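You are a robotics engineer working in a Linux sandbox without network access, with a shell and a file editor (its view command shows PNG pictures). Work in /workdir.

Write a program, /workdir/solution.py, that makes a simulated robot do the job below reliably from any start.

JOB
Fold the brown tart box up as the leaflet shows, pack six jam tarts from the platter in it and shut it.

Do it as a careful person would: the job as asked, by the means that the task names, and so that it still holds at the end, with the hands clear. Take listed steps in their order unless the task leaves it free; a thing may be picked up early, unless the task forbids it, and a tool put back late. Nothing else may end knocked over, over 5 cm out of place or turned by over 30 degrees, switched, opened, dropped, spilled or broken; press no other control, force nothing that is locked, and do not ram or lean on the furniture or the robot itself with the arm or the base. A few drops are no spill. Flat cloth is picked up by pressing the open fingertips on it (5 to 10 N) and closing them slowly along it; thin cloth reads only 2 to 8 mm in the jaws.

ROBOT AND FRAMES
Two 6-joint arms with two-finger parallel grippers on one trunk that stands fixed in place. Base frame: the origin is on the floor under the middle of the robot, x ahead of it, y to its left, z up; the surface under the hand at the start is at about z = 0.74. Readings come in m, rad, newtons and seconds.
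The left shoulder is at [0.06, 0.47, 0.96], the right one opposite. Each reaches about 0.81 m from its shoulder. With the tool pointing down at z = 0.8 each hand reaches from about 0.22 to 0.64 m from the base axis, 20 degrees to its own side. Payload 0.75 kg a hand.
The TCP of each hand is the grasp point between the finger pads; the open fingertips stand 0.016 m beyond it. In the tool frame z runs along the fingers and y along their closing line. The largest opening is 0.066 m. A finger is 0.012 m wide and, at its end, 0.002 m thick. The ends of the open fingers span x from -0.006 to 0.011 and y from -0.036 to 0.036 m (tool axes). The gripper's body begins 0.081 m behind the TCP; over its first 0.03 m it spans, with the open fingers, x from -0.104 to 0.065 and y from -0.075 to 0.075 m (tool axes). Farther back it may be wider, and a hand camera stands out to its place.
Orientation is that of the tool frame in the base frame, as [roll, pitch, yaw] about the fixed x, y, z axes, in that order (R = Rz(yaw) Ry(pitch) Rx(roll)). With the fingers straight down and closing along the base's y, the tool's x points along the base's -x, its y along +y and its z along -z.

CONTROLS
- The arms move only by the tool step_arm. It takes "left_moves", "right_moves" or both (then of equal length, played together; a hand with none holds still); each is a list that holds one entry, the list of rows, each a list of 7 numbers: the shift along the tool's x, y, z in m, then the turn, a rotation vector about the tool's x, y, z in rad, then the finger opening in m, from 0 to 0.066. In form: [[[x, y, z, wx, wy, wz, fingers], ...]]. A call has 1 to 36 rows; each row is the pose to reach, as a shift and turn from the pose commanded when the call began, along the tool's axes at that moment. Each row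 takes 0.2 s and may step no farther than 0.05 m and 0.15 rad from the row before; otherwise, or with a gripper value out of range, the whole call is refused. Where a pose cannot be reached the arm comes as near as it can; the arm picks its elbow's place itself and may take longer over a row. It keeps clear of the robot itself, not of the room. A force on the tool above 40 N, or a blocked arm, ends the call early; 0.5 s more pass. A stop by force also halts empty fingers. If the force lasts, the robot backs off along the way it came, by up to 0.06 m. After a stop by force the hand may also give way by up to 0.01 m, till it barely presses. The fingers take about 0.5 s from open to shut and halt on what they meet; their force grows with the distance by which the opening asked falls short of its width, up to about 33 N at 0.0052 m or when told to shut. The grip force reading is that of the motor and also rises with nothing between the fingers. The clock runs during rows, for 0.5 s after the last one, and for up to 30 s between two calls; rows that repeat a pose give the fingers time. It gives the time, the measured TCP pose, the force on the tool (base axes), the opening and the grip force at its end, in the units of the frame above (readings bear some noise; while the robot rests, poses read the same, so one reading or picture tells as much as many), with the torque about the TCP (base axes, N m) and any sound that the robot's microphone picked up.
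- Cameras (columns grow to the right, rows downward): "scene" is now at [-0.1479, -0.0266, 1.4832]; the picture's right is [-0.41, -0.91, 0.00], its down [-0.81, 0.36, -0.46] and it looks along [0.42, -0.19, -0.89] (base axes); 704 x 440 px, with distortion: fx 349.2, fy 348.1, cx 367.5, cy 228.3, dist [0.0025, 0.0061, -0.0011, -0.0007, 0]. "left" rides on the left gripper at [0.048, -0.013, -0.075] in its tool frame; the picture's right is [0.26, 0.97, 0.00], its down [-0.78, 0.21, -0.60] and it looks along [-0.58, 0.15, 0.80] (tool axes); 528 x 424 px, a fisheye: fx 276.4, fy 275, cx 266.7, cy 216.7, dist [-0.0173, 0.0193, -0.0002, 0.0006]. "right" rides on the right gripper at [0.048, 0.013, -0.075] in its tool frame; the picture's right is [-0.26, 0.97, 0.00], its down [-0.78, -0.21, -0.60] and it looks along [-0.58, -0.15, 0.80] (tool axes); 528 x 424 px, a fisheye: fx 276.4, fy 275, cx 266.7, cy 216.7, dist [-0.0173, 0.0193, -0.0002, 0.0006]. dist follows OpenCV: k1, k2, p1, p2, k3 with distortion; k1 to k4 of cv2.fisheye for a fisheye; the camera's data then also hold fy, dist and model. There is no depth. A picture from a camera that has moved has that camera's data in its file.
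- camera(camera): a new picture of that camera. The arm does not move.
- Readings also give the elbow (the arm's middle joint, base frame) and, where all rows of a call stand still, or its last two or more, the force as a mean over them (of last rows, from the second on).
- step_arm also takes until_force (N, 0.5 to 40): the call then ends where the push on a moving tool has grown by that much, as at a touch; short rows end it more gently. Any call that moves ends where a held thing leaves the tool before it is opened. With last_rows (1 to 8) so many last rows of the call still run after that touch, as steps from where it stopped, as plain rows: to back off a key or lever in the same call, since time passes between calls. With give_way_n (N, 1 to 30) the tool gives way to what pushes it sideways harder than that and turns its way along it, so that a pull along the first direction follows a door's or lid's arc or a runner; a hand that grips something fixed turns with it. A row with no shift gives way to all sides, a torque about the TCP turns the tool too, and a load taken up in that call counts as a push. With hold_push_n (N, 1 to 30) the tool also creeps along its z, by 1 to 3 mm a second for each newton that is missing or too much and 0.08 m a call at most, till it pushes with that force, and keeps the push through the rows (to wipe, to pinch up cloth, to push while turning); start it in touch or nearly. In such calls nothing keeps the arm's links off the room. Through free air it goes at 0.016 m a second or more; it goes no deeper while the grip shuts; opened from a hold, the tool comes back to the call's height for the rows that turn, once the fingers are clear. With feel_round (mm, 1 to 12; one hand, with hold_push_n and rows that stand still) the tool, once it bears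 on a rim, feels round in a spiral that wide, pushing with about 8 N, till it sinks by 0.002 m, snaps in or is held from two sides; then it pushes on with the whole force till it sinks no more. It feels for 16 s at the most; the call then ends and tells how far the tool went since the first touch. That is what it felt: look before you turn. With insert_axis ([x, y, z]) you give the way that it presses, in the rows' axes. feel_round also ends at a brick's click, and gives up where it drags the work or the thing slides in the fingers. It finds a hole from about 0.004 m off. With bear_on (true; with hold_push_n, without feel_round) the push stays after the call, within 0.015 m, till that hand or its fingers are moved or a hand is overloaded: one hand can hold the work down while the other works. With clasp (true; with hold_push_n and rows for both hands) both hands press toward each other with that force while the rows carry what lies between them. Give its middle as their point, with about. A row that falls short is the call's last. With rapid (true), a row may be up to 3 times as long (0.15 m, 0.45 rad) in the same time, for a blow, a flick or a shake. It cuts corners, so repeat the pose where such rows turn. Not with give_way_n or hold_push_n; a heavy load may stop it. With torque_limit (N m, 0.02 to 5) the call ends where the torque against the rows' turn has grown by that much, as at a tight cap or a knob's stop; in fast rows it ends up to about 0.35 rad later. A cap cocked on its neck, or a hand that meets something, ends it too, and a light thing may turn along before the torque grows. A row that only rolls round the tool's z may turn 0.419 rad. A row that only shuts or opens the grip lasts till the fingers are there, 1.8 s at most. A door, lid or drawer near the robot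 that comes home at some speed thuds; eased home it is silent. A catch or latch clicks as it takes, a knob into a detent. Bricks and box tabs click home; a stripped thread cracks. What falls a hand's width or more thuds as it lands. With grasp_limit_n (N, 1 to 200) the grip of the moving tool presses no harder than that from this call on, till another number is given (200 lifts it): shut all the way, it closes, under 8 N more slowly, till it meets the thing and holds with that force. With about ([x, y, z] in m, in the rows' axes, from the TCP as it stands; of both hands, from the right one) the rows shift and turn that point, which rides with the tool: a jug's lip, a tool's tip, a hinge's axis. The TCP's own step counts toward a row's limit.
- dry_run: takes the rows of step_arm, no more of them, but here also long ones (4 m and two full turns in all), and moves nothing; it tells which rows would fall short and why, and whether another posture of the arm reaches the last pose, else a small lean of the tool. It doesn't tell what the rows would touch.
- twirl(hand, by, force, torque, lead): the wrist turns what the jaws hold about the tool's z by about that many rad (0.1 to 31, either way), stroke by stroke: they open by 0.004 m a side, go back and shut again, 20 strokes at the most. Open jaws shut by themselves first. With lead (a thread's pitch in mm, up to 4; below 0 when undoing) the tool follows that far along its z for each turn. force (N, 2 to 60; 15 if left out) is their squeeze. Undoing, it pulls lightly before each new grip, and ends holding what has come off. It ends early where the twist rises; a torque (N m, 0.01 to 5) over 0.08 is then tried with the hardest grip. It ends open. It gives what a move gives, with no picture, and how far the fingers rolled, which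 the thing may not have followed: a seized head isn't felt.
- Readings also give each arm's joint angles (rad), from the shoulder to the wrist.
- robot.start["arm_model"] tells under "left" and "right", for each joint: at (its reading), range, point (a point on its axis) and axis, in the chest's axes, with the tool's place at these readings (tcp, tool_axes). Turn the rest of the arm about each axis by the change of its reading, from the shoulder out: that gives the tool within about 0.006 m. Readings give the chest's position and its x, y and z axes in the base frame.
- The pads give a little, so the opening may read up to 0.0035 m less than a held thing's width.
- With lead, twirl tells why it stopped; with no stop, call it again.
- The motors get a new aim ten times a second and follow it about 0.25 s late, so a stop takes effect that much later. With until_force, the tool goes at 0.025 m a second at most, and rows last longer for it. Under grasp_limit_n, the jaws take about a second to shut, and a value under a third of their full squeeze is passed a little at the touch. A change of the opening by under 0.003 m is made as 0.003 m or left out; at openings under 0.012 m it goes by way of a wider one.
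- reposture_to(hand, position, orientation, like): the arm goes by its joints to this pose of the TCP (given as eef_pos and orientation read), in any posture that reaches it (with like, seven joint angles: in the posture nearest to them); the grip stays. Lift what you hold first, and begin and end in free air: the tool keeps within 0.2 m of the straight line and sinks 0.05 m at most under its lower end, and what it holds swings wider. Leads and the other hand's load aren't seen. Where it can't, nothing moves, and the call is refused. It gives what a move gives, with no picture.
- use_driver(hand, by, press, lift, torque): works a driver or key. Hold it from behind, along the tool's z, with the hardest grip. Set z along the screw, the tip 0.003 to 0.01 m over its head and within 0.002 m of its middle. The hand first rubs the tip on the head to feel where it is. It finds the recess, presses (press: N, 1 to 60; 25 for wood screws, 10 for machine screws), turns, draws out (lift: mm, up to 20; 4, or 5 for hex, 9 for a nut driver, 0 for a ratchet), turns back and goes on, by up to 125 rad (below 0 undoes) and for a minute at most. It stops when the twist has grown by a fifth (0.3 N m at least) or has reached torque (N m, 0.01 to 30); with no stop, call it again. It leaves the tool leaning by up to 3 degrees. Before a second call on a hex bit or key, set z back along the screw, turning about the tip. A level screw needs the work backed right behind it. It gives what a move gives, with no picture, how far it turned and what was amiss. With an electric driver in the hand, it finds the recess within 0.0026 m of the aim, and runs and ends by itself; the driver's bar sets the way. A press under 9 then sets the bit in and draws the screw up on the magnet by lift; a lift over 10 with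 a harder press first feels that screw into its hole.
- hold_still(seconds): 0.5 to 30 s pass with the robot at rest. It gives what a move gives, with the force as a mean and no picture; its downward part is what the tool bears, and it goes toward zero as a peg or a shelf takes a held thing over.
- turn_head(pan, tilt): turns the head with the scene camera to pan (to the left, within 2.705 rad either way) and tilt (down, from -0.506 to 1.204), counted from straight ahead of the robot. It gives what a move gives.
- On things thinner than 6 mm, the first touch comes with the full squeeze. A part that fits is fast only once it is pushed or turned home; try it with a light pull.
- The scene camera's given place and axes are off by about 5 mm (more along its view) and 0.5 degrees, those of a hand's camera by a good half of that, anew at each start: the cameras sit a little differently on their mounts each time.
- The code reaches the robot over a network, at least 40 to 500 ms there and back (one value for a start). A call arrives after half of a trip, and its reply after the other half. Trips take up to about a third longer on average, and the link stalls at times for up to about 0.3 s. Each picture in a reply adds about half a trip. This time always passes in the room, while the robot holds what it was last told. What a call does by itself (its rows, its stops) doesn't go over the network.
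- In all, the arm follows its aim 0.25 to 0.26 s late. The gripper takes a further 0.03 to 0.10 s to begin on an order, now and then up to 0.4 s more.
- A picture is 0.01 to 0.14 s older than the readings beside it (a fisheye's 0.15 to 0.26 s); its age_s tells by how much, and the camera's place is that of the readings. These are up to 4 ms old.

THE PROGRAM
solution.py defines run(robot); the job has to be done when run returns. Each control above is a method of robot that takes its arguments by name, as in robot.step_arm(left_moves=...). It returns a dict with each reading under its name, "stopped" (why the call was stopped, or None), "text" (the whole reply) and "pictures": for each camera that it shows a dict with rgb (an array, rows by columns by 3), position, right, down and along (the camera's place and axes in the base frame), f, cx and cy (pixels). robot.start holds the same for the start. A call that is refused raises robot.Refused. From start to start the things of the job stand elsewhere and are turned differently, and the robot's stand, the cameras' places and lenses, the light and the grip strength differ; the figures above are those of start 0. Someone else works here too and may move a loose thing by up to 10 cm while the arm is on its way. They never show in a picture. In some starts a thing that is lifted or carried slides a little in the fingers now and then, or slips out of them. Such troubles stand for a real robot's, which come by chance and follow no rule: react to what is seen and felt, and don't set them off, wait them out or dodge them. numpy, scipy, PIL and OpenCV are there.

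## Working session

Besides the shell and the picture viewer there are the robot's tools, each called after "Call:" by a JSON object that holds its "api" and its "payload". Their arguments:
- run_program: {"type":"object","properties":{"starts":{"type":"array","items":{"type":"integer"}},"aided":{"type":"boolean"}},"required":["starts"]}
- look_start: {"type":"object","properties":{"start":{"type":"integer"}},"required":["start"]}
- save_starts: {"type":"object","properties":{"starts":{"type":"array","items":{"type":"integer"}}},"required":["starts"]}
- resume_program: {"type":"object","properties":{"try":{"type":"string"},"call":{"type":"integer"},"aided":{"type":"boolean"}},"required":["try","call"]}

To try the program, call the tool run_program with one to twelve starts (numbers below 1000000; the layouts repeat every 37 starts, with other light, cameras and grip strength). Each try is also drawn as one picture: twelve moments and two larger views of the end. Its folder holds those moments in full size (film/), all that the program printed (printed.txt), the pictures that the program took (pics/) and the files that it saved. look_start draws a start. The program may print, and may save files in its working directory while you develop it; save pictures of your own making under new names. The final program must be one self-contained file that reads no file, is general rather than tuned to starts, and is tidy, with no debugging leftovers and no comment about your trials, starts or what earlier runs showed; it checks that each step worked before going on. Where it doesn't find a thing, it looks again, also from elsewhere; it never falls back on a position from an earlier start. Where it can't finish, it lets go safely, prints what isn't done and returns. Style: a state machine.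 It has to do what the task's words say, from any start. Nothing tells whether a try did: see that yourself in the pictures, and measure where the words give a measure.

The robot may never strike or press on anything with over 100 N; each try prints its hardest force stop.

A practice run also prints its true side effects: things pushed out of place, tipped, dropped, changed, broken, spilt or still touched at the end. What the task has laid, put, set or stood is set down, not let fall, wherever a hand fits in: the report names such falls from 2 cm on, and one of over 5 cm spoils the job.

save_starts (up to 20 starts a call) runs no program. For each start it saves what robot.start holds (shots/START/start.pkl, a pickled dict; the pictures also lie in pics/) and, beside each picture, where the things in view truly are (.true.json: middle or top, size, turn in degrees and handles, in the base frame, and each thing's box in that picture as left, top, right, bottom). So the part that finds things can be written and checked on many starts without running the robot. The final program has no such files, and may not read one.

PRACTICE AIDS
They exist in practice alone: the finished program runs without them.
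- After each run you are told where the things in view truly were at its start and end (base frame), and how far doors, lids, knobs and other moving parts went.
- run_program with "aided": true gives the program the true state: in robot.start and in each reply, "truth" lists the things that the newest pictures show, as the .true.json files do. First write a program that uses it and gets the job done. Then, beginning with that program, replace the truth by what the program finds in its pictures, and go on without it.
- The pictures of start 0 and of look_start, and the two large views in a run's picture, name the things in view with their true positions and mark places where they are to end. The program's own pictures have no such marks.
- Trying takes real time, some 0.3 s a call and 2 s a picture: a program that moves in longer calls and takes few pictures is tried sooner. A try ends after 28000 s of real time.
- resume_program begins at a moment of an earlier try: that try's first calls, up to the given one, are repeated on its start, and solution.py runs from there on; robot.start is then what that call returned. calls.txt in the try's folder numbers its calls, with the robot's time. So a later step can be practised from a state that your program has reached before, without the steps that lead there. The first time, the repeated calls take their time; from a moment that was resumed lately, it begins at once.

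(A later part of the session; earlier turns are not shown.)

Call:
{"api": "run_program", "payload": {"starts": [26,33,35,36,37,49,59,67,68,69,50,56], "aided": true}}

```text
start 26: the program ran to its end; ended at 1293 s after 674 calls; force stops 0; side effects: none; picture: runs/155_start26/film.png
truly, at the start (base frame, m): brown tart box middle [0.441, -0.124, 0.741], turned 153.0 degrees; jam tart middle [0.502, 0.23, 0.761], turned 133.0 degrees; brown tart box inside top [0.44, -0.125, 0.743], turned 153.0 degrees; jam tart middle [0.411, 0.219, 0.761], turned 120.0 degrees; jam tart middle [0.428, 0.133, 0.761], turned 103.0 degrees; jam tart middle [0.336, 0.119, 0.761], turned 180.0 degrees; jam tart middle [0.326, 0.205, 0.761], turned 143.0 degrees; jam tart middle [0.51, 0.147, 0.761], turned 145.0 degrees; platter middle [0.419, 0.175, 0.745], turned 99.0 degrees; brown tart box right side middle [0.335, -0.07, 0.741], turned to 0.0 degrees (shut 90.0, open 0.0); brown tart box right front ear middle [0.392, 0.042, 0.741], turned to 0.0 degrees (shut 90.0, open 0.0); brown tart box front wall middle [0.496, -0.014, 0.741], turned to -0.0 degrees (shut 90.0, open 0.0); brown tart box wall top middle [0.508, 0.009, 0.741], turned to 0.0 degrees (shut 90.0, open 0.0); brown tart box right back ear middle [0.28, -0.18, 0.741], turned to 0.0 degrees (shut 90.0, open 0.0); brown tart box inner wall middle [0.519, 0.03, 0.741], turned to 0.0 degrees (shut 90.0, open 0.0); brown tart box back wall middle [0.385, -0.234, 0.741], turned to -0.0 degrees (shut 90.0, open 0.0)
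truly, at the end (base frame, m): brown tart box inside top [0.385, -0.162, 0.743], turned 178.0 degrees; brown tart box back wall middle [0.381, -0.263, 0.763], turned to 87.2 degrees (shut 90.0, open 0.0); brown tart box lid middle [0.385, -0.167, 0.781], turned to 94.7 degrees (shut 90.0, open 0.0); brown tart box right lid wing middle [0.293, -0.161, 0.764], turned to 91.0 degrees (shut 90.0, open 0.0); brown tart box right side middle [0.289, -0.156, 0.763], turned to 89.4 degrees (shut 90.0, open 0.0); platter middle [0.419, 0.175, 0.745], turned 99.0 degrees
truly, parts that move: brown tart box right side turns from 90 (shut) to 0 (open) degrees: 0 at the start, -0.1 to 135 on the way, 89.4 at the end; brown tart box right front ear turns from 90 (shut) to 0 (open) degrees: 0 at the start, -0.9 to 90 on the way, 89.5 at the end; brown tart box front wall turns from 90 (shut) to 0 (open) degrees: -0 at the start, -0 to 90.7 on the way, 89.4 at the end; brown tart box wall top turns from 90 (shut) to 0 (open) degrees: 0 at the start, 0 to 81.5 on the way, 81.3 at the end; brown tart box right back ear turns from 90 (shut) to 0 (open) degrees: 0 at the start, -0.5 to 163.8 on the way, 89.5 at the end; brown tart box inner wall turns from 90 (shut) to 0 (open) degrees: 0 at the start, 0 to 125.9 on the way, 97.7 at the end; brown tart box back wall turns from 90 (shut) to 0 (open) degrees: -0 at the start, -2.6 to 90.6 on the way, 87.2 at the end; brown tart box lid flap turns from 90 (shut) to 0 (open) degrees: 0 at the start, -13.3 to 93.9 on the way, 84.8 at the end
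Trying again, as the right hand missed the card.

start 33: the program ran to its end; ended at 1683 s after 851 calls; force stops 0; side effects: none; picture: runs/155_start33/film.png
truly, at the start (base frame, m): brown tart box middle [0.311, -0.258, 0.741], turned 159.0 degrees; jam tart middle [0.477, 0.076, 0.761], turned 75.0 degrees; brown tart box inside top [0.31, -0.26, 0.743], turned 159.0 degrees; jam tart middle [0.356, 0.089, 0.761], turned 45.0 degrees; jam tart middle [0.42, 0.148, 0.761], turned 61.0 degrees; jam tart middle [0.295, 0.16, 0.761], turned 121.0 degrees; jam tart middle [0.411, 0.026, 0.761], turned 87.0 degrees; jam tart middle [0.364, 0.214, 0.761], turned 85.0 degrees; platter middle [0.387, 0.119, 0.745], turned 40.0 degrees; brown tart box front wall middle [0.354, -0.142, 0.741], turned to -0.0 degrees (shut 90.0, open 0.0); brown tart box wall top middle [0.363, -0.119, 0.741], turned to 0.0 degrees (shut 90.0, open 0.0); brown tart box inner wall middle [0.371, -0.096, 0.741], turned to 0.0 degrees (shut 90.0, open 0.0); brown tart box right front ear middle [0.244, -0.099, 0.741], turned to 0.0 degrees (shut 90.0, open 0.0); brown tart box right side middle [0.2, -0.217, 0.741], turned to 0.0 degrees (shut 90.0, open 0.0); brown tart box left front ear middle [0.465, -0.182, 0.741], turned to 0.0 degrees (shut 90.0, open 0.0); brown tart box left side middle [0.421, -0.299, 0.741], turned to 0.0 degrees (shut 90.0, open 0.0)
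truly, at the end (base frame, m): brown tart box middle [0.389, -0.145, 0.741], turned 172.0 degrees; brown tart box inside top [0.388, -0.147, 0.743], turned 172.0 degrees; brown tart box back wall middle [0.375, -0.247, 0.763], turned to 87.3 degrees (shut 90.0, open 0.0); leaflet middle [0.618, -0.398, 0.873], turned -99.0 degrees; brown tart box lid middle [0.388, -0.152, 0.781], turned to 94.7 degrees (shut 90.0, open 0.0)
truly, parts that move: brown tart box front wall turns from 90 (shut) to 0 (open) degrees: -0 at the start, -0 to 90.8 on the way, 89.4 at the end; brown tart box wall top turns from 90 (shut) to 0 (open) degrees: 0 at the start, 0 to 81 on the way, 79.6 at the end; brown tart box inner wall turns from 90 (shut) to 0 (open) degrees: 0 at the start, 0 to 134.1 on the way, 99.4 at the end; brown tart box right front ear turns from 90 (shut) to 0 (open) degrees: 0 at the start, 0 to 90 on the way, 89.5 at the end; brown tart box right side turns from 90 (shut) to 0 (open) degrees: 0 at the start, -0.1 to 130.1 on the way, 89.4 at the end; brown tart box left front ear turns from 90 (shut) to 0 (open) degrees: 0 at the start, -1.4 to 90.1 on the way, 89.5 at the end; brown tart box left side turns from 90 (shut) to 0 (open) degrees: 0 at the start, -0.1 to 135.8 on the way, 89.4 at the end; brown tart box back wall turns from 90 (shut) to 0 (open) degrees: -0 at the start, -2.4 to 90.6 on the way, 87.3 at the end

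start 35: the program ran to its end; ended at 1196 s after 677 calls; force stops 0; side effects: none; picture: runs/155_start35/film.png
truly, at the start (base frame, m): brown tart box middle [0.487, -0.226, 0.741], turned 163.0 degrees; jam tart middle [0.531, 0.173, 0.761], turned 151.0 degrees; brown tart box inside top [0.486, -0.227, 0.743], turned 163.0 degrees; jam tart middle [0.465, 0.117, 0.761], turned 174.0 degrees; jam tart middle [0.603, 0.229, 0.761], turned 164.0 degrees; jam tart middle [0.518, 0.048, 0.761], turned -149.0 degrees; jam tart middle [0.59, 0.108, 0.761], turned 134.0 degrees; jam tart middle [0.653, 0.163, 0.761], turned 176.0 degrees; brown tart box right side middle [0.374, -0.192, 0.741], turned to 0.0 degrees (shut 90.0, open 0.0); platter middle [0.56, 0.139, 0.745], turned 130.0 degrees; brown tart box right front ear middle [0.41, -0.072, 0.741], turned to 0.0 degrees (shut 90.0, open 0.0); brown tart box right back ear middle [0.338, -0.309, 0.741], turned to 0.0 degrees (shut 90.0, open 0.0); brown tart box front wall middle [0.523, -0.108, 0.741], turned to -0.0 degrees (shut 90.0, open 0.0); brown tart box wall top middle [0.53, -0.084, 0.741], turned to 0.0 degrees (shut 90.0, open 0.0); brown tart box inner wall middle [0.537, -0.061, 0.741], turned to 0.0 degrees (shut 90.0, open 0.0); brown tart box back wall middle [0.451, -0.344, 0.741], turned to -0.0 degrees (shut 90.0, open 0.0)
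truly, at the end (base frame, m): brown tart box inside top [0.395, -0.157, 0.743], turned 180.0 degrees; brown tart box back wall middle [0.394, -0.258, 0.763], turned to 87.2 degrees (shut 90.0, open 0.0); brown tart box lid middle [0.395, -0.163, 0.781], turned to 94.7 degrees (shut 90.0, open 0.0); brown tart box right lid wing middle [0.304, -0.16, 0.764], turned to 92.4 degrees (shut 90.0, open 0.0); brown tart box right side middle [0.298, -0.155, 0.763], turned to 89.4 degrees (shut 90.0, open 0.0)
truly, parts that move: brown tart box right side turns from 90 (shut) to 0 (open) degrees: 0 at the start, 0 to 134.6 on the way, 89.4 at the end; brown tart box right front ear turns from 90 (shut) to 0 (open) degrees: 0 at the start, -3.1 to 90 on the way, 89.5 at the end; brown tart box right back ear turns from 90 (shut) to 0 (open) degrees: 0 at the start, -0.1 to 164.7 on the way, 88.6 at the end; brown tart box front wall turns from 90 (shut) to 0 (open) degrees: -0 at the start, -0 to 90.7 on the way, 89.3 at the end; brown tart box wall top turns from 90 (shut) to 0 (open) degrees: 0 at the start, 0 to 86 on the way, 85.1 at the end; brown tart box inner wall turns from 90 (shut) to 0 (open) degrees: 0 at the start, 0 to 125.9 on the way, 94 at the end; brown tart box back wall turns from 90 (shut) to 0 (open) degrees: -0 at the start, -2.5 to 90.6 on the way, 87.2 at the end; brown tart box right lid wing turns from 90 (shut) to 0 (open) degrees: 0 at the start, 0 to 172 on the way, 92.4 at the end
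Trying again, as a tart isn't where it should be.

start 36: the program ran to its end; ended at 1097 s after 655 calls; force stops 1, the hardest at 40 N; side effects: none; picture: runs/155_start36/film.png
truly, at the start (base frame, m): brown tart box middle [0.422, -0.278, 0.741], turned 157.0 degrees; jam tart middle [0.467, 0.057, 0.761], turned -54.0 degrees; brown tart box inside top [0.421, -0.28, 0.743], turned 157.0 degrees; jam tart middle [0.378, 0.035, 0.761], turned -40.0 degrees; jam tart middle [0.44, 0.14, 0.761], turned -70.0 degrees; jam tart middle [0.531, 0.165, 0.761], turned 6.0 degrees; jam tart middle [0.36, 0.116, 0.761], turned -28.0 degrees; jam tart middle [0.55, 0.08, 0.761], turned -30.0 degrees; brown tart box right front ear middle [0.361, -0.117, 0.741], turned to 0.0 degrees (shut 90.0, open 0.0); brown tart box right side middle [0.313, -0.233, 0.741], turned to 0.0 degrees (shut 90.0, open 0.0); brown tart box front wall middle [0.469, -0.164, 0.741], turned to -0.0 degrees (shut 90.0, open 0.0); brown tart box wall top middle [0.479, -0.141, 0.741], turned to 0.0 degrees (shut 90.0, open 0.0); brown tart box inner wall middle [0.488, -0.119, 0.741], turned to 0.0 degrees (shut 90.0, open 0.0); brown tart box right back ear middle [0.266, -0.346, 0.741], turned to 0.0 degrees (shut 90.0, open 0.0); platter middle [0.454, 0.099, 0.745], turned -75.0 degrees; brown tart box left front ear middle [0.579, -0.208, 0.741], turned to 0.0 degrees (shut 90.0, open 0.0)
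truly, at the end (base frame, m): brown tart box inside top [0.393, -0.156, 0.743], turned 180.0 degrees; brown tart box back wall middle [0.392, -0.257, 0.763], turned to 87.3 degrees (shut 90.0, open 0.0); brown tart box lid middle [0.393, -0.161, 0.781], turned to 94.7 degrees (shut 90.0, open 0.0); brown tart box right lid wing middle [0.302, -0.158, 0.764], turned to 92.0 degrees (shut 90.0, open 0.0); brown tart box right side middle [0.296, -0.153, 0.763], turned to 89.4 degrees (shut 90.0, open 0.0)
truly, parts that move: brown tart box right front ear turns from 90 (shut) to 0 (open) degrees: 0 at the start, 0 to 90.2 on the way, 89.5 at the end; brown tart box right side turns from 90 (shut) to 0 (open) degrees: 0 at the start, -0.1 to 129.5 on the way, 89.4 at the end; brown tart box front wall turns from 90 (shut) to 0 (open) degrees: -0 at the start, -0 to 90.7 on the way, 89.4 at the end; brown tart box wall top turns from 90 (shut) to 0 (open) degrees: 0 at the start, 0 to 80.9 on the way, 80.8 at the end; brown tart box inner wall turns from 90 (shut) to 0 (open) degrees: 0 at the start, 0 to 125.7 on the way, 98.2 at the end; brown tart box right back ear turns from 90 (shut) to 0 (open) degrees: 0 at the start, 0 to 166.4 on the way, 88.6 at the end; brown tart box left front ear turns from 90 (shut) to 0 (open) degrees: 0 at the start, -1.4 to 90.1 on the way, 89.5 at the end; brown tart box back wall turns from 90 (shut) to 0 (open) degrees: -0 at the start, -2.5 to 90.6 on the way, 87.3 at the end
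Trying again, as the right hand was stopped (stopped in row 3 (right hand): the force on the tool passed its limit at 40 N (the readings are from after the stop); the commanded pose is now the measured one).

start 37: the program ran to its end; ended at 474 s after 301 calls; force stops 0; side effects: none; picture: runs/155_start37/film.png
truly, at the start (base frame, m): brown tart box middle [0.305, -0.298, 0.741], turned -179.0 degrees; jam tart middle [0.485, 0.164, 0.761], turned 160.0 degrees; brown tart box inside top [0.305, -0.3, 0.743], turned -179.0 degrees; jam tart middle [0.409, 0.114, 0.761], turned 147.0 degrees; jam tart middle [0.386, -0.01, 0.761], turned -154.0 degrees; jam tart middle [0.53, 0.094, 0.761], turned 172.0 degrees; jam tart middle [0.339, 0.063, 0.761], turned 170.0 degrees; jam tart middle [0.463, 0.044, 0.761], turned 130.0 degrees; platter middle [0.436, 0.078, 0.745], turned 125.0 degrees; brown tart box left front ear middle [0.422, -0.172, 0.741], turned to 0.0 degrees (shut 90.0, open 0.0); brown tart box front wall middle [0.304, -0.175, 0.741], turned to -0.0 degrees (shut 90.0, open 0.0); brown tart box wall top middle [0.303, -0.15, 0.741], turned to 0.0 degrees (shut 90.0, open 0.0); brown tart box inner wall middle [0.303, -0.126, 0.741], turned to 0.0 degrees (shut 90.0, open 0.0); brown tart box left side middle [0.423, -0.297, 0.741], turned to 0.0 degrees (shut 90.0, open 0.0); brown tart box right front ear middle [0.186, -0.174, 0.741], turned to 0.0 degrees (shut 90.0, open 0.0); brown tart box right side middle [0.187, -0.3, 0.741], turned to 0.0 degrees (shut 90.0, open 0.0)
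truly, at the end (base frame, m): brown tart box middle [0.404, -0.279, 0.742], turned -180.0 degrees; jam tart middle [0.485, 0.164, 0.761], turned 160.0 degrees; brown tart box inside top [0.404, -0.281, 0.743], turned -180.0 degrees; jam tart middle [0.409, 0.114, 0.761], turned 147.0 degrees; jam tart middle [0.386, -0.01, 0.761], turned -154.0 degrees; jam tart middle [0.53, 0.094, 0.761], turned 172.0 degrees; jam tart middle [0.339, 0.063, 0.761], turned 170.0 degrees; jam tart middle [0.463, 0.044, 0.761], turned 130.0 degrees; brown tart box right front ear middle [0.295, -0.156, 0.761], turned to 19.2 degrees (shut 90.0, open 0.0); brown tart box right side middle [0.29, -0.279, 0.754], turned to 36.4 degrees (shut 90.0, open 0.0); brown tart box front wall middle [0.403, -0.156, 0.742], turned to 0.0 degrees (shut 90.0, open 0.0); brown tart box wall top middle [0.403, -0.131, 0.742], turned to 0.1 degrees (shut 90.0, open 0.0); brown tart box inner wall middle [0.403, -0.107, 0.742], turned to 0.3 degrees (shut 90.0, open 0.0); brown tart box right back ear middle [0.29, -0.402, 0.754], turned to 0.1 degrees (shut 90.0, open 0.0); brown tart box left front ear middle [0.504, -0.154, 0.763], turned to 6.4 degrees (shut 90.0, open 0.0); brown tart box left side middle [0.508, -0.279, 0.762], turned to 69.6 degrees (shut 90.0, open 0.0)
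truly, parts that move: brown tart box left front ear turns from 90 (shut) to 0 (open) degrees: 0 at the start, -1.3 to 42.3 on the way, 6.4 at the end; brown tart box front wall turns from 90 (shut) to 0 (open) degrees: -0 at the start, -0 to 0.9 on the way, 0 at the end; brown tart box wall top turns from 90 (shut) to 0 (open) degrees: 0 at the start, 0 to 0.1 on the way, 0.1 at the end; brown tart box inner wall turns from 90 (shut) to 0 (open) degrees: 0 at the start, 0 to 0.3 on the way, 0.3 at the end; brown tart box left side turns from 90 (shut) to 0 (open) degrees: 0 at the start, -0.1 to 135.2 on the way, 69.6 at the end; brown tart box right front ear turns from 90 (shut) to 0 (open) degrees: 0 at the start, 0 to 42.8 on the way, 19.2 at the end; brown tart box right side turns from 90 (shut) to 0 (open) degrees: 0 at the start, -0.1 to 75.7 on the way, 36.4 at the end; brown tart box back wall turns from 90 (shut) to 0 (open) degrees: -0 at the start, -0.1 to 0.3 on the way, 0 at the end

start 49: the program ran to its end; ended at 1400 s after 732 calls; force stops 0; side effects: none; picture: runs/155_start49/film.png
truly, at the start (base frame, m): brown tart box middle [0.381, -0.302, 0.741], turned 146.0 degrees; jam tart middle [0.306, 0.094, 0.761], turned 19.0 degrees; brown tart box inside top [0.381, -0.304, 0.743], turned 146.0 degrees; jam tart middle [0.386, 0.252, 0.761], turned 54.0 degrees; jam tart middle [0.378, 0.052, 0.761], turned 7.0 degrees; jam tart middle [0.422, 0.132, 0.761], turned -6.0 degrees; jam tart middle [0.343, 0.169, 0.761], turned -23.0 degrees; jam tart middle [0.461, 0.209, 0.761], turned 17.0 degrees; brown tart box right front ear middle [0.355, -0.132, 0.741], turned to 0.0 degrees (shut 90.0, open 0.0);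 brown tart box wall top middle [0.465, -0.18, 0.741], turned to 0.0 degrees (shut 90.0, open 0.0); brown tart box front wall middle [0.451, -0.201, 0.741], turned to -0.0 degrees (shut 90.0, open 0.0); brown tart box inner wall middle [0.479, -0.16, 0.741], turned to 0.0 degrees (shut 90.0, open 0.0); platter middle [0.382, 0.152, 0.745], turned -27.0 degrees; brown tart box right side middle [0.284, -0.236, 0.741], turned to 0.0 degrees (shut 90.0, open 0.0); brown tart box left front ear middle [0.55, -0.265, 0.741], turned to 0.0 degrees (shut 90.0, open 0.0); brown tart box left side middle [0.479, -0.369, 0.741], turned to 0.0 degrees (shut 90.0, open 0.0)
truly, at the end (base frame, m): brown tart box inside top [0.4, -0.155, 0.743], turned -180.0 degrees; brown tart box back wall middle [0.4, -0.256, 0.763], turned to 87.2 degrees (shut 90.0, open 0.0); brown tart box lid middle [0.4, -0.16, 0.781], turned to 94.7 degrees (shut 90.0, open 0.0); brown tart box right lid wing middle [0.308, -0.158, 0.764], turned to 91.4 degrees (shut 90.0, open 0.0); brown tart box right side middle [0.303, -0.154, 0.763], turned to 89.4 degrees (shut 90.0, open 0.0)
truly, parts that move: brown tart box right front ear turns from 90 (shut) to 0 (open) degrees: 0 at the start, -0.9 to 90.1 on the way, 89.5 at the end; brown tart box wall top turns from 90 (shut) to 0 (open) degrees: 0 at the start, 0 to 84 on the way, 83.4 at the end; brown tart box front wall turns from 90 (shut) to 0 (open) degrees: -0 at the start, -0 to 90.8 on the way, 89.4 at the end; brown tart box inner wall turns from 90 (shut) to 0 (open) degrees: 0 at the start, 0 to 136.2 on the way, 95.7 at the end; brown tart box right side turns from 90 (shut) to 0 (open) degrees: 0 at the start, -0.1 to 135 on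 the way, 89.4 at the end; brown tart box left front ear turns from 90 (shut) to 0 (open) degrees: 0 at the start, -1.7 to 90 on the way, 89.5 at the end; brown tart box left side turns from 90 (shut) to 0 (open) degrees: 0 at the start, 0 to 136.3 on the way, 89.4 at the end; brown tart box right back ear turns from 90 (shut) to 0 (open) degrees: 0 at the start, 0 to 168.7 on the way, 89.1 at the end
Trying again, as the left hand slid off the inner wall.

start 59: the program ran to its end; ended at 467 s after 353 calls; force stops 0; side effects: none; picture: runs/155_start59/film.png
truly, at the start (base frame, m): brown tart box middle [0.427, -0.218, 0.741], turned -175.0 degrees; jam tart middle [0.397, 0.181, 0.761], turned -56.0 degrees; brown tart box inside top [0.427, -0.22, 0.743], turned -175.0 degrees; jam tart middle [0.548, 0.06, 0.761], turned -58.0 degrees; jam tart middle [0.463, 0.078, 0.761], turned -82.0 degrees; jam tart middle [0.57, 0.143, 0.761], turned -22.0 degrees; jam tart middle [0.374, 0.101, 0.761], turned -68.0 degrees; jam tart middle [0.479, 0.164, 0.761], turned -98.0 degrees; brown tart box right side middle [0.31, -0.23, 0.741], turned to 0.0 degrees (shut 90.0, open 0.0); platter middle [0.472, 0.122, 0.745], turned -103.0 degrees; brown tart box front wall middle [0.416, -0.096, 0.741], turned to -0.0 degrees (shut 90.0, open 0.0); brown tart box right front ear middle [0.298, -0.105, 0.741], turned to 0.0 degrees (shut 90.0, open 0.0); brown tart box wall top middle [0.413, -0.071, 0.741], turned to 0.0 degrees (shut 90.0, open 0.0); brown tart box inner wall middle [0.411, -0.047, 0.741], turned to 0.0 degrees (shut 90.0, open 0.0); brown tart box right back ear middle [0.321, -0.352, 0.741], turned to 0.0 degrees (shut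 90.0, open 0.0); brown tart box back wall middle [0.439, -0.341, 0.741], turned to -0.0 degrees (shut 90.0, open 0.0)
truly, at the end (base frame, m): brown tart box middle [0.416, -0.209, 0.742], turned 175.0 degrees; jam tart middle [0.397, 0.181, 0.761], turned -56.0 degrees; brown tart box inside top [0.416, -0.21, 0.743], turned 175.0 degrees; jam tart middle [0.548, 0.06, 0.761], turned -58.0 degrees; jam tart middle [0.463, 0.078, 0.761], turned -82.0 degrees; jam tart middle [0.57, 0.143, 0.761], turned -22.0 degrees; jam tart middle [0.374, 0.101, 0.761], turned -68.0 degrees; jam tart middle [0.479, 0.164, 0.761], turned -98.0 degrees; brown tart box left back ear middle [0.521, -0.341, 0.749], turned to 17.8 degrees (shut 90.0, open 0.0); brown tart box left side middle [0.533, -0.22, 0.742], turned to 1.2 degrees (shut 90.0, open 0.0); brown tart box back wall middle [0.404, -0.331, 0.741], turned to -0.0 degrees (shut 90.0, open 0.0); brown tart box left lid wing middle [0.501, -0.462, 0.742], turned to 0.3 degrees (shut 90.0, open 0.0); brown tart box lid middle [0.393, -0.449, 0.741], turned to 0.0 degrees (shut 90.0, open 0.0); leaflet middle [0.705, -0.392, 0.873], turned -99.0 degrees; brown tart box right back ear middle [0.303, -0.321, 0.762], turned to 5.9 degrees (shut 90.0, open 0.0); brown tart box right side middle [0.312, -0.199, 0.762], turned to 70.3 degrees (shut 90.0, open 0.0)
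truly, parts that move: brown tart box right side turns from 90 (shut) to 0 (open) degrees: 0 at the start, 0 to 129.7 on the way, 70.3 at the end; brown tart box front wall turns from 90 (shut) to 0 (open) degrees: -0 at the start, -0 to 0.1 on the way, 0 at the end; brown tart box right front ear turns from 90 (shut) to 0 (open) degrees: 0 at the start, -0.1 to 0 on the way, -0.1 at the end; brown tart box wall top turns from 90 (shut) to 0 (open) degrees: 0 at the start, 0 to 0 on the way, -0 at the end; brown tart box inner wall turns from 90 (shut) to 0 (open) degrees: 0 at the start, 0 to 0 on the way, 0 at the end; brown tart box right back ear turns from 90 (shut) to 0 (open) degrees: 0 at the start, 0 to 45.9 on the way, 5.9 at the end; brown tart box back wall turns from 90 (shut) to 0 (open) degrees: -0 at the start, -0.4 to 0.3 on the way, -0 at the end; brown tart box left side turns from 90 (shut) to 0 (open) degrees: 0 at the start, -0.1 to 1.4 on the way, 1.2 at the end

start 67: the program ran to its end; ended at 1300 s after 696 calls; force stops 0; side effects: none; picture: runs/155_start67/film.png
truly, at the start (base frame, m): brown tart box middle [0.443, -0.324, 0.741], turned 177.0 degrees; jam tart middle [0.47, 0.138, 0.761], turned 140.0 degrees; brown tart box inside top [0.442, -0.326, 0.743], turned 177.0 degrees; jam tart middle [0.298, 0.094, 0.761], turned 150.0 degrees; jam tart middle [0.408, 0.034, 0.761], turned 110.0 degrees; jam tart middle [0.318, 0.009, 0.761], turned -174.0 degrees; jam tart middle [0.381, 0.117, 0.761], turned 126.0 degrees; jam tart middle [0.488, 0.057, 0.761], turned 152.0 degrees; platter middle [0.394, 0.074, 0.745], turned 105.0 degrees; brown tart box right front ear middle [0.331, -0.193, 0.741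], turned to 0.0 degrees (shut 90.0, open 0.0); brown tart box inner wall middle [0.451, -0.152, 0.741], turned to 0.0 degrees (shut 90.0, open 0.0); brown tart box wall top middle [0.45, -0.176, 0.741], turned to 0.0 degrees (shut 90.0, open 0.0); brown tart box front wall middle [0.448, -0.201, 0.741], turned to -0.0 degrees (shut 90.0, open 0.0); brown tart box right side middle [0.324, -0.318, 0.741], turned to 0.0 degrees (shut 90.0, open 0.0); brown tart box left front ear middle [0.566, -0.204, 0.741], turned to 0.0 degrees (shut 90.0, open 0.0); brown tart box right back ear middle [0.319, -0.441, 0.741], turned to 0.0 degrees (shut 90.0, open 0.0)
truly, at the end (base frame, m): brown tart box inside top [0.393, -0.159, 0.743], turned 179.0 degrees; brown tart box back wall middle [0.391, -0.259, 0.763], turned to 87.2 degrees (shut 90.0, open 0.0); brown tart box lid middle [0.393, -0.164, 0.781], turned to 94.7 degrees (shut 90.0, open 0.0); brown tart box right lid wing middle [0.302, -0.159, 0.764], turned to 92.1 degrees (shut 90.0, open 0.0); brown tart box right side middle [0.297, -0.155, 0.763], turned to 89.4 degrees (shut 90.0, open 0.0)
truly, parts that move: brown tart box right front ear turns from 90 (shut) to 0 (open) degrees: 0 at the start, -0.3 to 90 on the way, 89.5 at the end; brown tart box inner wall turns from 90 (shut) to 0 (open) degrees: 0 at the start, 0 to 128.5 on the way, 95.5 at the end; brown tart box wall top turns from 90 (shut) to 0 (open) degrees: 0 at the start, 0 to 84 on the way, 83.7 at the end; brown tart box front wall turns from 90 (shut) to 0 (open) degrees: -0 at the start, -0 to 90.7 on the way, 89.4 at the end; brown tart box right side turns from 90 (shut) to 0 (open) degrees: 0 at the start, 0 to 134.5 on the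 way, 89.4 at the end; brown tart box left front ear turns from 90 (shut) to 0 (open) degrees: 0 at the start, -1.4 to 94.5 on the way, 89.5 at the end; brown tart box right back ear turns from 90 (shut) to 0 (open) degrees: 0 at the start, 0 to 166.3 on the way, 89.7 at the end; brown tart box right lid wing turns from 90 (shut) to 0 (open) degrees: 0 at the start, -0.6 to 172 on the way, 92.1 at the end
Trying again, as the left hand slid off the inner wall.

start 68: the program ran to its end; ended at 1495 s after 704 calls; force stops 0; side effects: none; picture: runs/155_start68/film.png
truly, at the start (base frame, m): brown tart box middle [0.377, -0.086, 0.741], turned 156.0 degrees; jam tart middle [0.48, 0.23, 0.761], turned -40.0 degrees; brown tart box inside top [0.376, -0.087, 0.743], turned 156.0 degrees; jam tart middle [0.303, 0.216, 0.761], turned -50.0 degrees; jam tart middle [0.394, 0.222, 0.761], turned -63.0 degrees; jam tart middle [0.382, 0.308, 0.761], turned -80.0 degrees; jam tart middle [0.299, 0.299, 0.761], turned -38.0 degrees; jam tart middle [0.475, 0.317, 0.761], turned -4.0 degrees; brown tart box right side middle [0.269, -0.037, 0.741], turned to 0.0 degrees (shut 90.0, open 0.0); brown tart box right front ear middle [0.32, 0.077, 0.741], turned to 0.0 degrees (shut 90.0, open 0.0); brown tart box front wall middle [0.427, 0.027, 0.741], turned to -0.0 degrees (shut 90.0, open 0.0); brown tart box wall top middle [0.437, 0.05, 0.741], turned to 0.0 degrees (shut 90.0, open 0.0); brown tart box right back ear middle [0.219, -0.149, 0.741], turned to 0.0 degrees (shut 90.0, open 0.0); brown tart box inner wall middle [0.447, 0.072, 0.741], turned to 0.0 degrees (shut 90.0, open 0.0); brown tart box back wall middle [0.327,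 -0.198, 0.741], turned to -0.0 degrees (shut 90.0, open 0.0); platter middle [0.389, 0.266, 0.745], turned -85.0 degrees
truly, at the end (base frame, m): brown tart box inside top [0.402, -0.16, 0.743], turned 180.0 degrees; brown tart box back wall middle [0.401, -0.261, 0.763], turned to 87.3 degrees (shut 90.0, open 0.0); platter middle [0.389, 0.266, 0.745], turned -85.0 degrees; brown tart box lid middle [0.402, -0.165, 0.781], turned to 94.7 degrees (shut 90.0, open 0.0); brown tart box right lid wing middle [0.31, -0.162, 0.764], turned to 92.1 degrees (shut 90.0, open 0.0); brown tart box right side middle [0.305, -0.157, 0.763], turned to 89.4 degrees (shut 90.0, open 0.0)
truly, parts that move: brown tart box right side turns from 90 (shut) to 0 (open) degrees: 0 at the start, 0 to 134.9 on the way, 89.4 at the end; brown tart box right front ear turns from 90 (shut) to 0 (open) degrees: 0 at the start, -0.7 to 96.1 on the way, 89.5 at the end; brown tart box front wall turns from 90 (shut) to 0 (open) degrees: -0 at the start, -0 to 90.8 on the way, 89.4 at the end; brown tart box wall top turns from 90 (shut) to 0 (open) degrees: 0 at the start, -2 to 80.5 on the way, 80.2 at the end; brown tart box right back ear turns from 90 (shut) to 0 (open) degrees: 0 at the start, -0.2 to 162.8 on the way, 89.4 at the end; brown tart box inner wall turns from 90 (shut) to 0 (open) degrees: 0 at the start, 0 to 137.9 on the way, 98.8 at the end; brown tart box back wall turns from 90 (shut) to 0 (open) degrees: -0 at the start, -2.6 to 90.6 on the way, 87.3 at the end; brown tart box left side turns from 90 (shut) to 0 (open) degrees: 0 at the start, -0.1 to 135.6 on the way, 89.4 at the end
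Trying again, as the left hand slid off the inner wall.

start 69: the program ran to its end; ended at 1196 s after 683 calls; force stops 0; side effects: none; picture: runs/155_start69/film.png
truly, at the start (base frame, m): brown tart box middle [0.312, -0.268, 0.741], turned 149.0 degrees; jam tart middle [0.442, 0.234, 0.761], turned 19.0 degrees; brown tart box inside top [0.311, -0.27, 0.743], turned 149.0 degrees; jam tart middle [0.325, 0.19, 0.761], turned -21.0 degrees; jam tart middle [0.366, 0.274, 0.761], turned 55.0 degrees; jam tart middle [0.363, 0.074, 0.761], turned 9.0 degrees; jam tart middle [0.291, 0.114, 0.761], turned 21.0 degrees; jam tart middle [0.406, 0.155, 0.761], turned -4.0 degrees; brown tart box right front ear middle [0.275, -0.1, 0.741], turned to 0.0 degrees (shut 90.0, open 0.0); brown tart box inner wall middle [0.4, -0.12, 0.741], turned to 0.0 degrees (shut 90.0, open 0.0); brown tart box wall top middle [0.388, -0.141, 0.741], turned to 0.0 degrees (shut 90.0, open 0.0); brown tart box front wall middle [0.375, -0.162, 0.741], turned to -0.0 degrees (shut 90.0, open 0.0); platter middle [0.365, 0.174, 0.745], turned -26.0 degrees; brown tart box right side middle [0.21, -0.208, 0.741], turned to 0.0 degrees (shut 90.0, open 0.0); brown tart box left front ear middle [0.477, -0.221, 0.741], turned to -0.0 degrees (shut 90.0, open 0.0); brown tart box left side middle [0.413, -0.329, 0.741], turned to 0.0 degrees (shut 90.0, open 0.0)
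truly, at the end (base frame, m): brown tart box inside top [0.391, -0.16, 0.743], turned 179.0 degrees; brown tart box back wall middle [0.389, -0.261, 0.763], turned to 87.2 degrees (shut 90.0, open 0.0); brown tart box lid middle [0.391, -0.165, 0.781], turned to 94.7 degrees (shut 90.0, open 0.0); brown tart box right lid wing middle [0.299, -0.161, 0.764], turned to 90.1 degrees (shut 90.0, open 0.0); brown tart box right side middle [0.294, -0.156, 0.763], turned to 89.4 degrees (shut 90.0, open 0.0); platter middle [0.365, 0.174, 0.745], turned -26.0 degrees
truly, parts that move: brown tart box right front ear turns from 90 (shut) to 0 (open) degrees: 0 at the start, -1.1 to 90.8 on the way, 89.5 at the end; brown tart box inner wall turns from 90 (shut) to 0 (open) degrees: 0 at the start, 0 to 131.9 on the way, 98.1 at the end; brown tart box wall top turns from 90 (shut) to 0 (open) degrees: 0 at the start, 0 to 81.2 on the way, 80.9 at the end; brown tart box front wall turns from 90 (shut) to 0 (open) degrees: -0 at the start, -0 to 90.7 on the way, 89.4 at the end; brown tart box right side turns from 90 (shut) to 0 (open) degrees: 0 at the start, -0.1 to 135.2 on the way, 89.4 at the end; brown tart box left front ear turns from 90 (shut) to 0 (open) degrees: -0 at the start, -1.7 to 89.9 on the way, 89.5 at the end; brown tart box left side turns from 90 (shut) to 0 (open) degrees: 0 at the start, 0 to 136.2 on the way, 89.4 at the end; brown tart box left back ear turns from 90 (shut) to 0 (open) degrees: 0 at the start, -1.7 to 163.3 on the way, 85.7 at the end
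Trying again, as the left hand slid off the inner wall.

start 50: the program ran to its end; ended at 1387 s after 815 calls; force stops 0; side effects: none; picture: runs/155_start50/film.png
truly, at the start (base frame, m): brown tart box middle [0.477, -0.269, 0.741], turned -162.0 degrees; jam tart middle [0.48, 0.184, 0.761], turned -158.0 degrees; brown tart box inside top [0.477, -0.271, 0.743], turned -162.0 degrees; jam tart middle [0.366, 0.14, 0.761], turned 177.0 degrees; jam tart middle [0.447, 0.107, 0.761], turned 160.0 degrees; jam tart middle [0.408, 0.022, 0.761], turned -124.0 degrees; jam tart middle [0.331, 0.062, 0.761], turned -160.0 degrees; jam tart middle [0.407, 0.223, 0.761], turned -170.0 degrees; platter middle [0.407, 0.123, 0.745], turned 155.0 degrees; brown tart box right front ear middle [0.327, -0.185, 0.741], turned to 0.0 degrees (shut 90.0, open 0.0); brown tart box inner wall middle [0.425, -0.104, 0.741], turned to 0.0 degrees (shut 90.0, open 0.0); brown tart box wall top middle [0.432, -0.128, 0.741], turned to 0.0 degrees (shut 90.0, open 0.0); brown tart box front wall middle [0.44, -0.151, 0.741], turned to -0.0 degrees (shut 90.0, open 0.0); brown tart box right side middle [0.364, -0.305, 0.741], turned to 0.0 degrees (shut 90.0, open 0.0); brown tart box left front ear middle [0.552, -0.114, 0.741], turned to 0.0 degrees (shut 90.0, open 0.0); brown tart box left side middle [0.589, -0.233, 0.741], turned to 0.0 degrees (shut 90.0, open 0.0)
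truly, at the end (base frame, m): brown tart box inside top [0.399, -0.154, 0.743], turned 179.0 degrees; brown tart box back wall middle [0.398, -0.255, 0.763], turned to 87.2 degrees (shut 90.0, open 0.0); brown tart box lid middle [0.399, -0.159, 0.781], turned to 94.7 degrees (shut 90.0, open 0.0); brown tart box right lid wing middle [0.307, -0.156, 0.764], turned to 91.0 degrees (shut 90.0, open 0.0); brown tart box right side middle [0.302, -0.152, 0.763], turned to 89.4 degrees (shut 90.0, open 0.0)
truly, parts that move: brown tart box right front ear turns from 90 (shut) to 0 (open) degrees: 0 at the start, 0 to 90.1 on the way, 89.5 at the end; brown tart box inner wall turns from 90 (shut) to 0 (open) degrees: 0 at the start, 0 to 136.5 on the way, 94.7 at the end; brown tart box wall top turns from 90 (shut) to 0 (open) degrees: 0 at the start, 0 to 84.8 on the way, 84.4 at the end; brown tart box front wall turns from 90 (shut) to 0 (open) degrees: -0 at the start, -0 to 90.8 on the way, 89.3 at the end; brown tart box right side turns from 90 (shut) to 0 (open) degrees: 0 at the start, 0 to 129.6 on the way, 89.4 at the end; brown tart box left front ear turns from 90 (shut) to 0 (open) degrees: 0 at the start, -1.6 to 89.9 on the way, 89.5 at the end; brown tart box left side turns from 90 (shut) to 0 (open) degrees: 0 at the start, -0.1 to 136.4 on the way, 89.4 at the end; brown tart box right back ear turns from 90 (shut) to 0 (open) degrees: 0 at the start, 0 to 166.5 on the way, 88.8 at the end
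Trying again, as the left hand slid off the inner wall.

start 56: the program ran to its end; ended at 1603 s after 894 calls; force stops 0; side effects: none; picture: runs/155_start56/film.png
truly, at the start (base frame, m): brown tart box middle [0.352, -0.292, 0.741], turned 176.0 degrees; jam tart middle [0.385, 0.033, 0.761], turned -61.0 degrees; brown tart box inside top [0.352, -0.293, 0.743], turned 176.0 degrees; jam tart middle [0.47, 0.046, 0.761], turned -37.0 degrees; jam tart middle [0.368, 0.119, 0.761], turned -77.0 degrees; jam tart middle [0.286, 0.105, 0.761], turned -35.0 degrees; jam tart middle [0.294, 0.023, 0.761], turned -47.0 degrees; jam tart middle [0.461, 0.133, 0.761], turned -1.0 degrees; platter middle [0.377, 0.077, 0.745], turned -82.0 degrees; brown tart box front wall middle [0.36, -0.169, 0.741], turned to -0.0 degrees (shut 90.0, open 0.0); brown tart box wall top middle [0.362, -0.144, 0.741], turned to 0.0 degrees (shut 90.0, open 0.0); brown tart box inner wall middle [0.363, -0.119, 0.741], turned to 0.0 degrees (shut 90.0, open 0.0); brown tart box left front ear middle [0.478, -0.174, 0.741], turned to 0.0 degrees (shut 90.0, open 0.0); brown tart box right front ear middle [0.242, -0.159, 0.741], turned to 0.0 degrees (shut 90.0, open 0.0); brown tart box left side middle [0.47, -0.299, 0.741], turned to 0.0 degrees (shut 90.0, open 0.0); brown tart box right side middle [0.234, -0.284, 0.741], turned to 0.0 degrees (shut 90.0, open 0.0)
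truly, at the end (base frame, m): brown tart box inside top [0.395, -0.143, 0.743], turned 180.0 degrees; brown tart box back wall middle [0.395, -0.244, 0.763], turned to 87.3 degrees (shut 90.0, open 0.0); brown tart box lid middle [0.395, -0.148, 0.781], turned to 94.7 degrees (shut 90.0, open 0.0)
truly, parts that move: brown tart box front wall turns from 90 (shut) to 0 (open) degrees: -0 at the start, -0 to 90.8 on the way, 89.4 at the end; brown tart box wall top turns from 90 (shut) to 0 (open) degrees: 0 at the start, 0 to 80.4 on the way, 79.1 at the end; brown tart box inner wall turns from 90 (shut) to 0 (open) degrees: 0 at the start, 0 to 136.8 on the way, 99.9 at the end; brown tart box left front ear turns from 90 (shut) to 0 (open) degrees: 0 at the start, -1.3 to 90.9 on the way, 89.5 at the end; brown tart box right front ear turns from 90 (shut) to 0 (open) degrees: 0 at the start, -0.6 to 92.4 on the way, 89.5 at the end; brown tart box left side turns from 90 (shut) to 0 (open) degrees: 0 at the start, -0.1 to 135.4 on the way, 89.4 at the end; brown tart box right side turns from 90 (shut) to 0 (open) degrees: 0 at the start, 0 to 134.8 on the way, 89.4 at the end; brown tart box back wall turns from 90 (shut) to 0 (open) degrees: -0 at the start, -2.4 to 90.6 on the way, 87.3 at the end
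Trying again, as the left hand slid off the inner wall.
Trying again, as the left hand slid off the inner wall.
Trying again, as the left hand slid off the inner wall.
Trying again, as the left hand slid off the inner wall.
Trying again, as the inner wall didn't fold down against the front wall.
```

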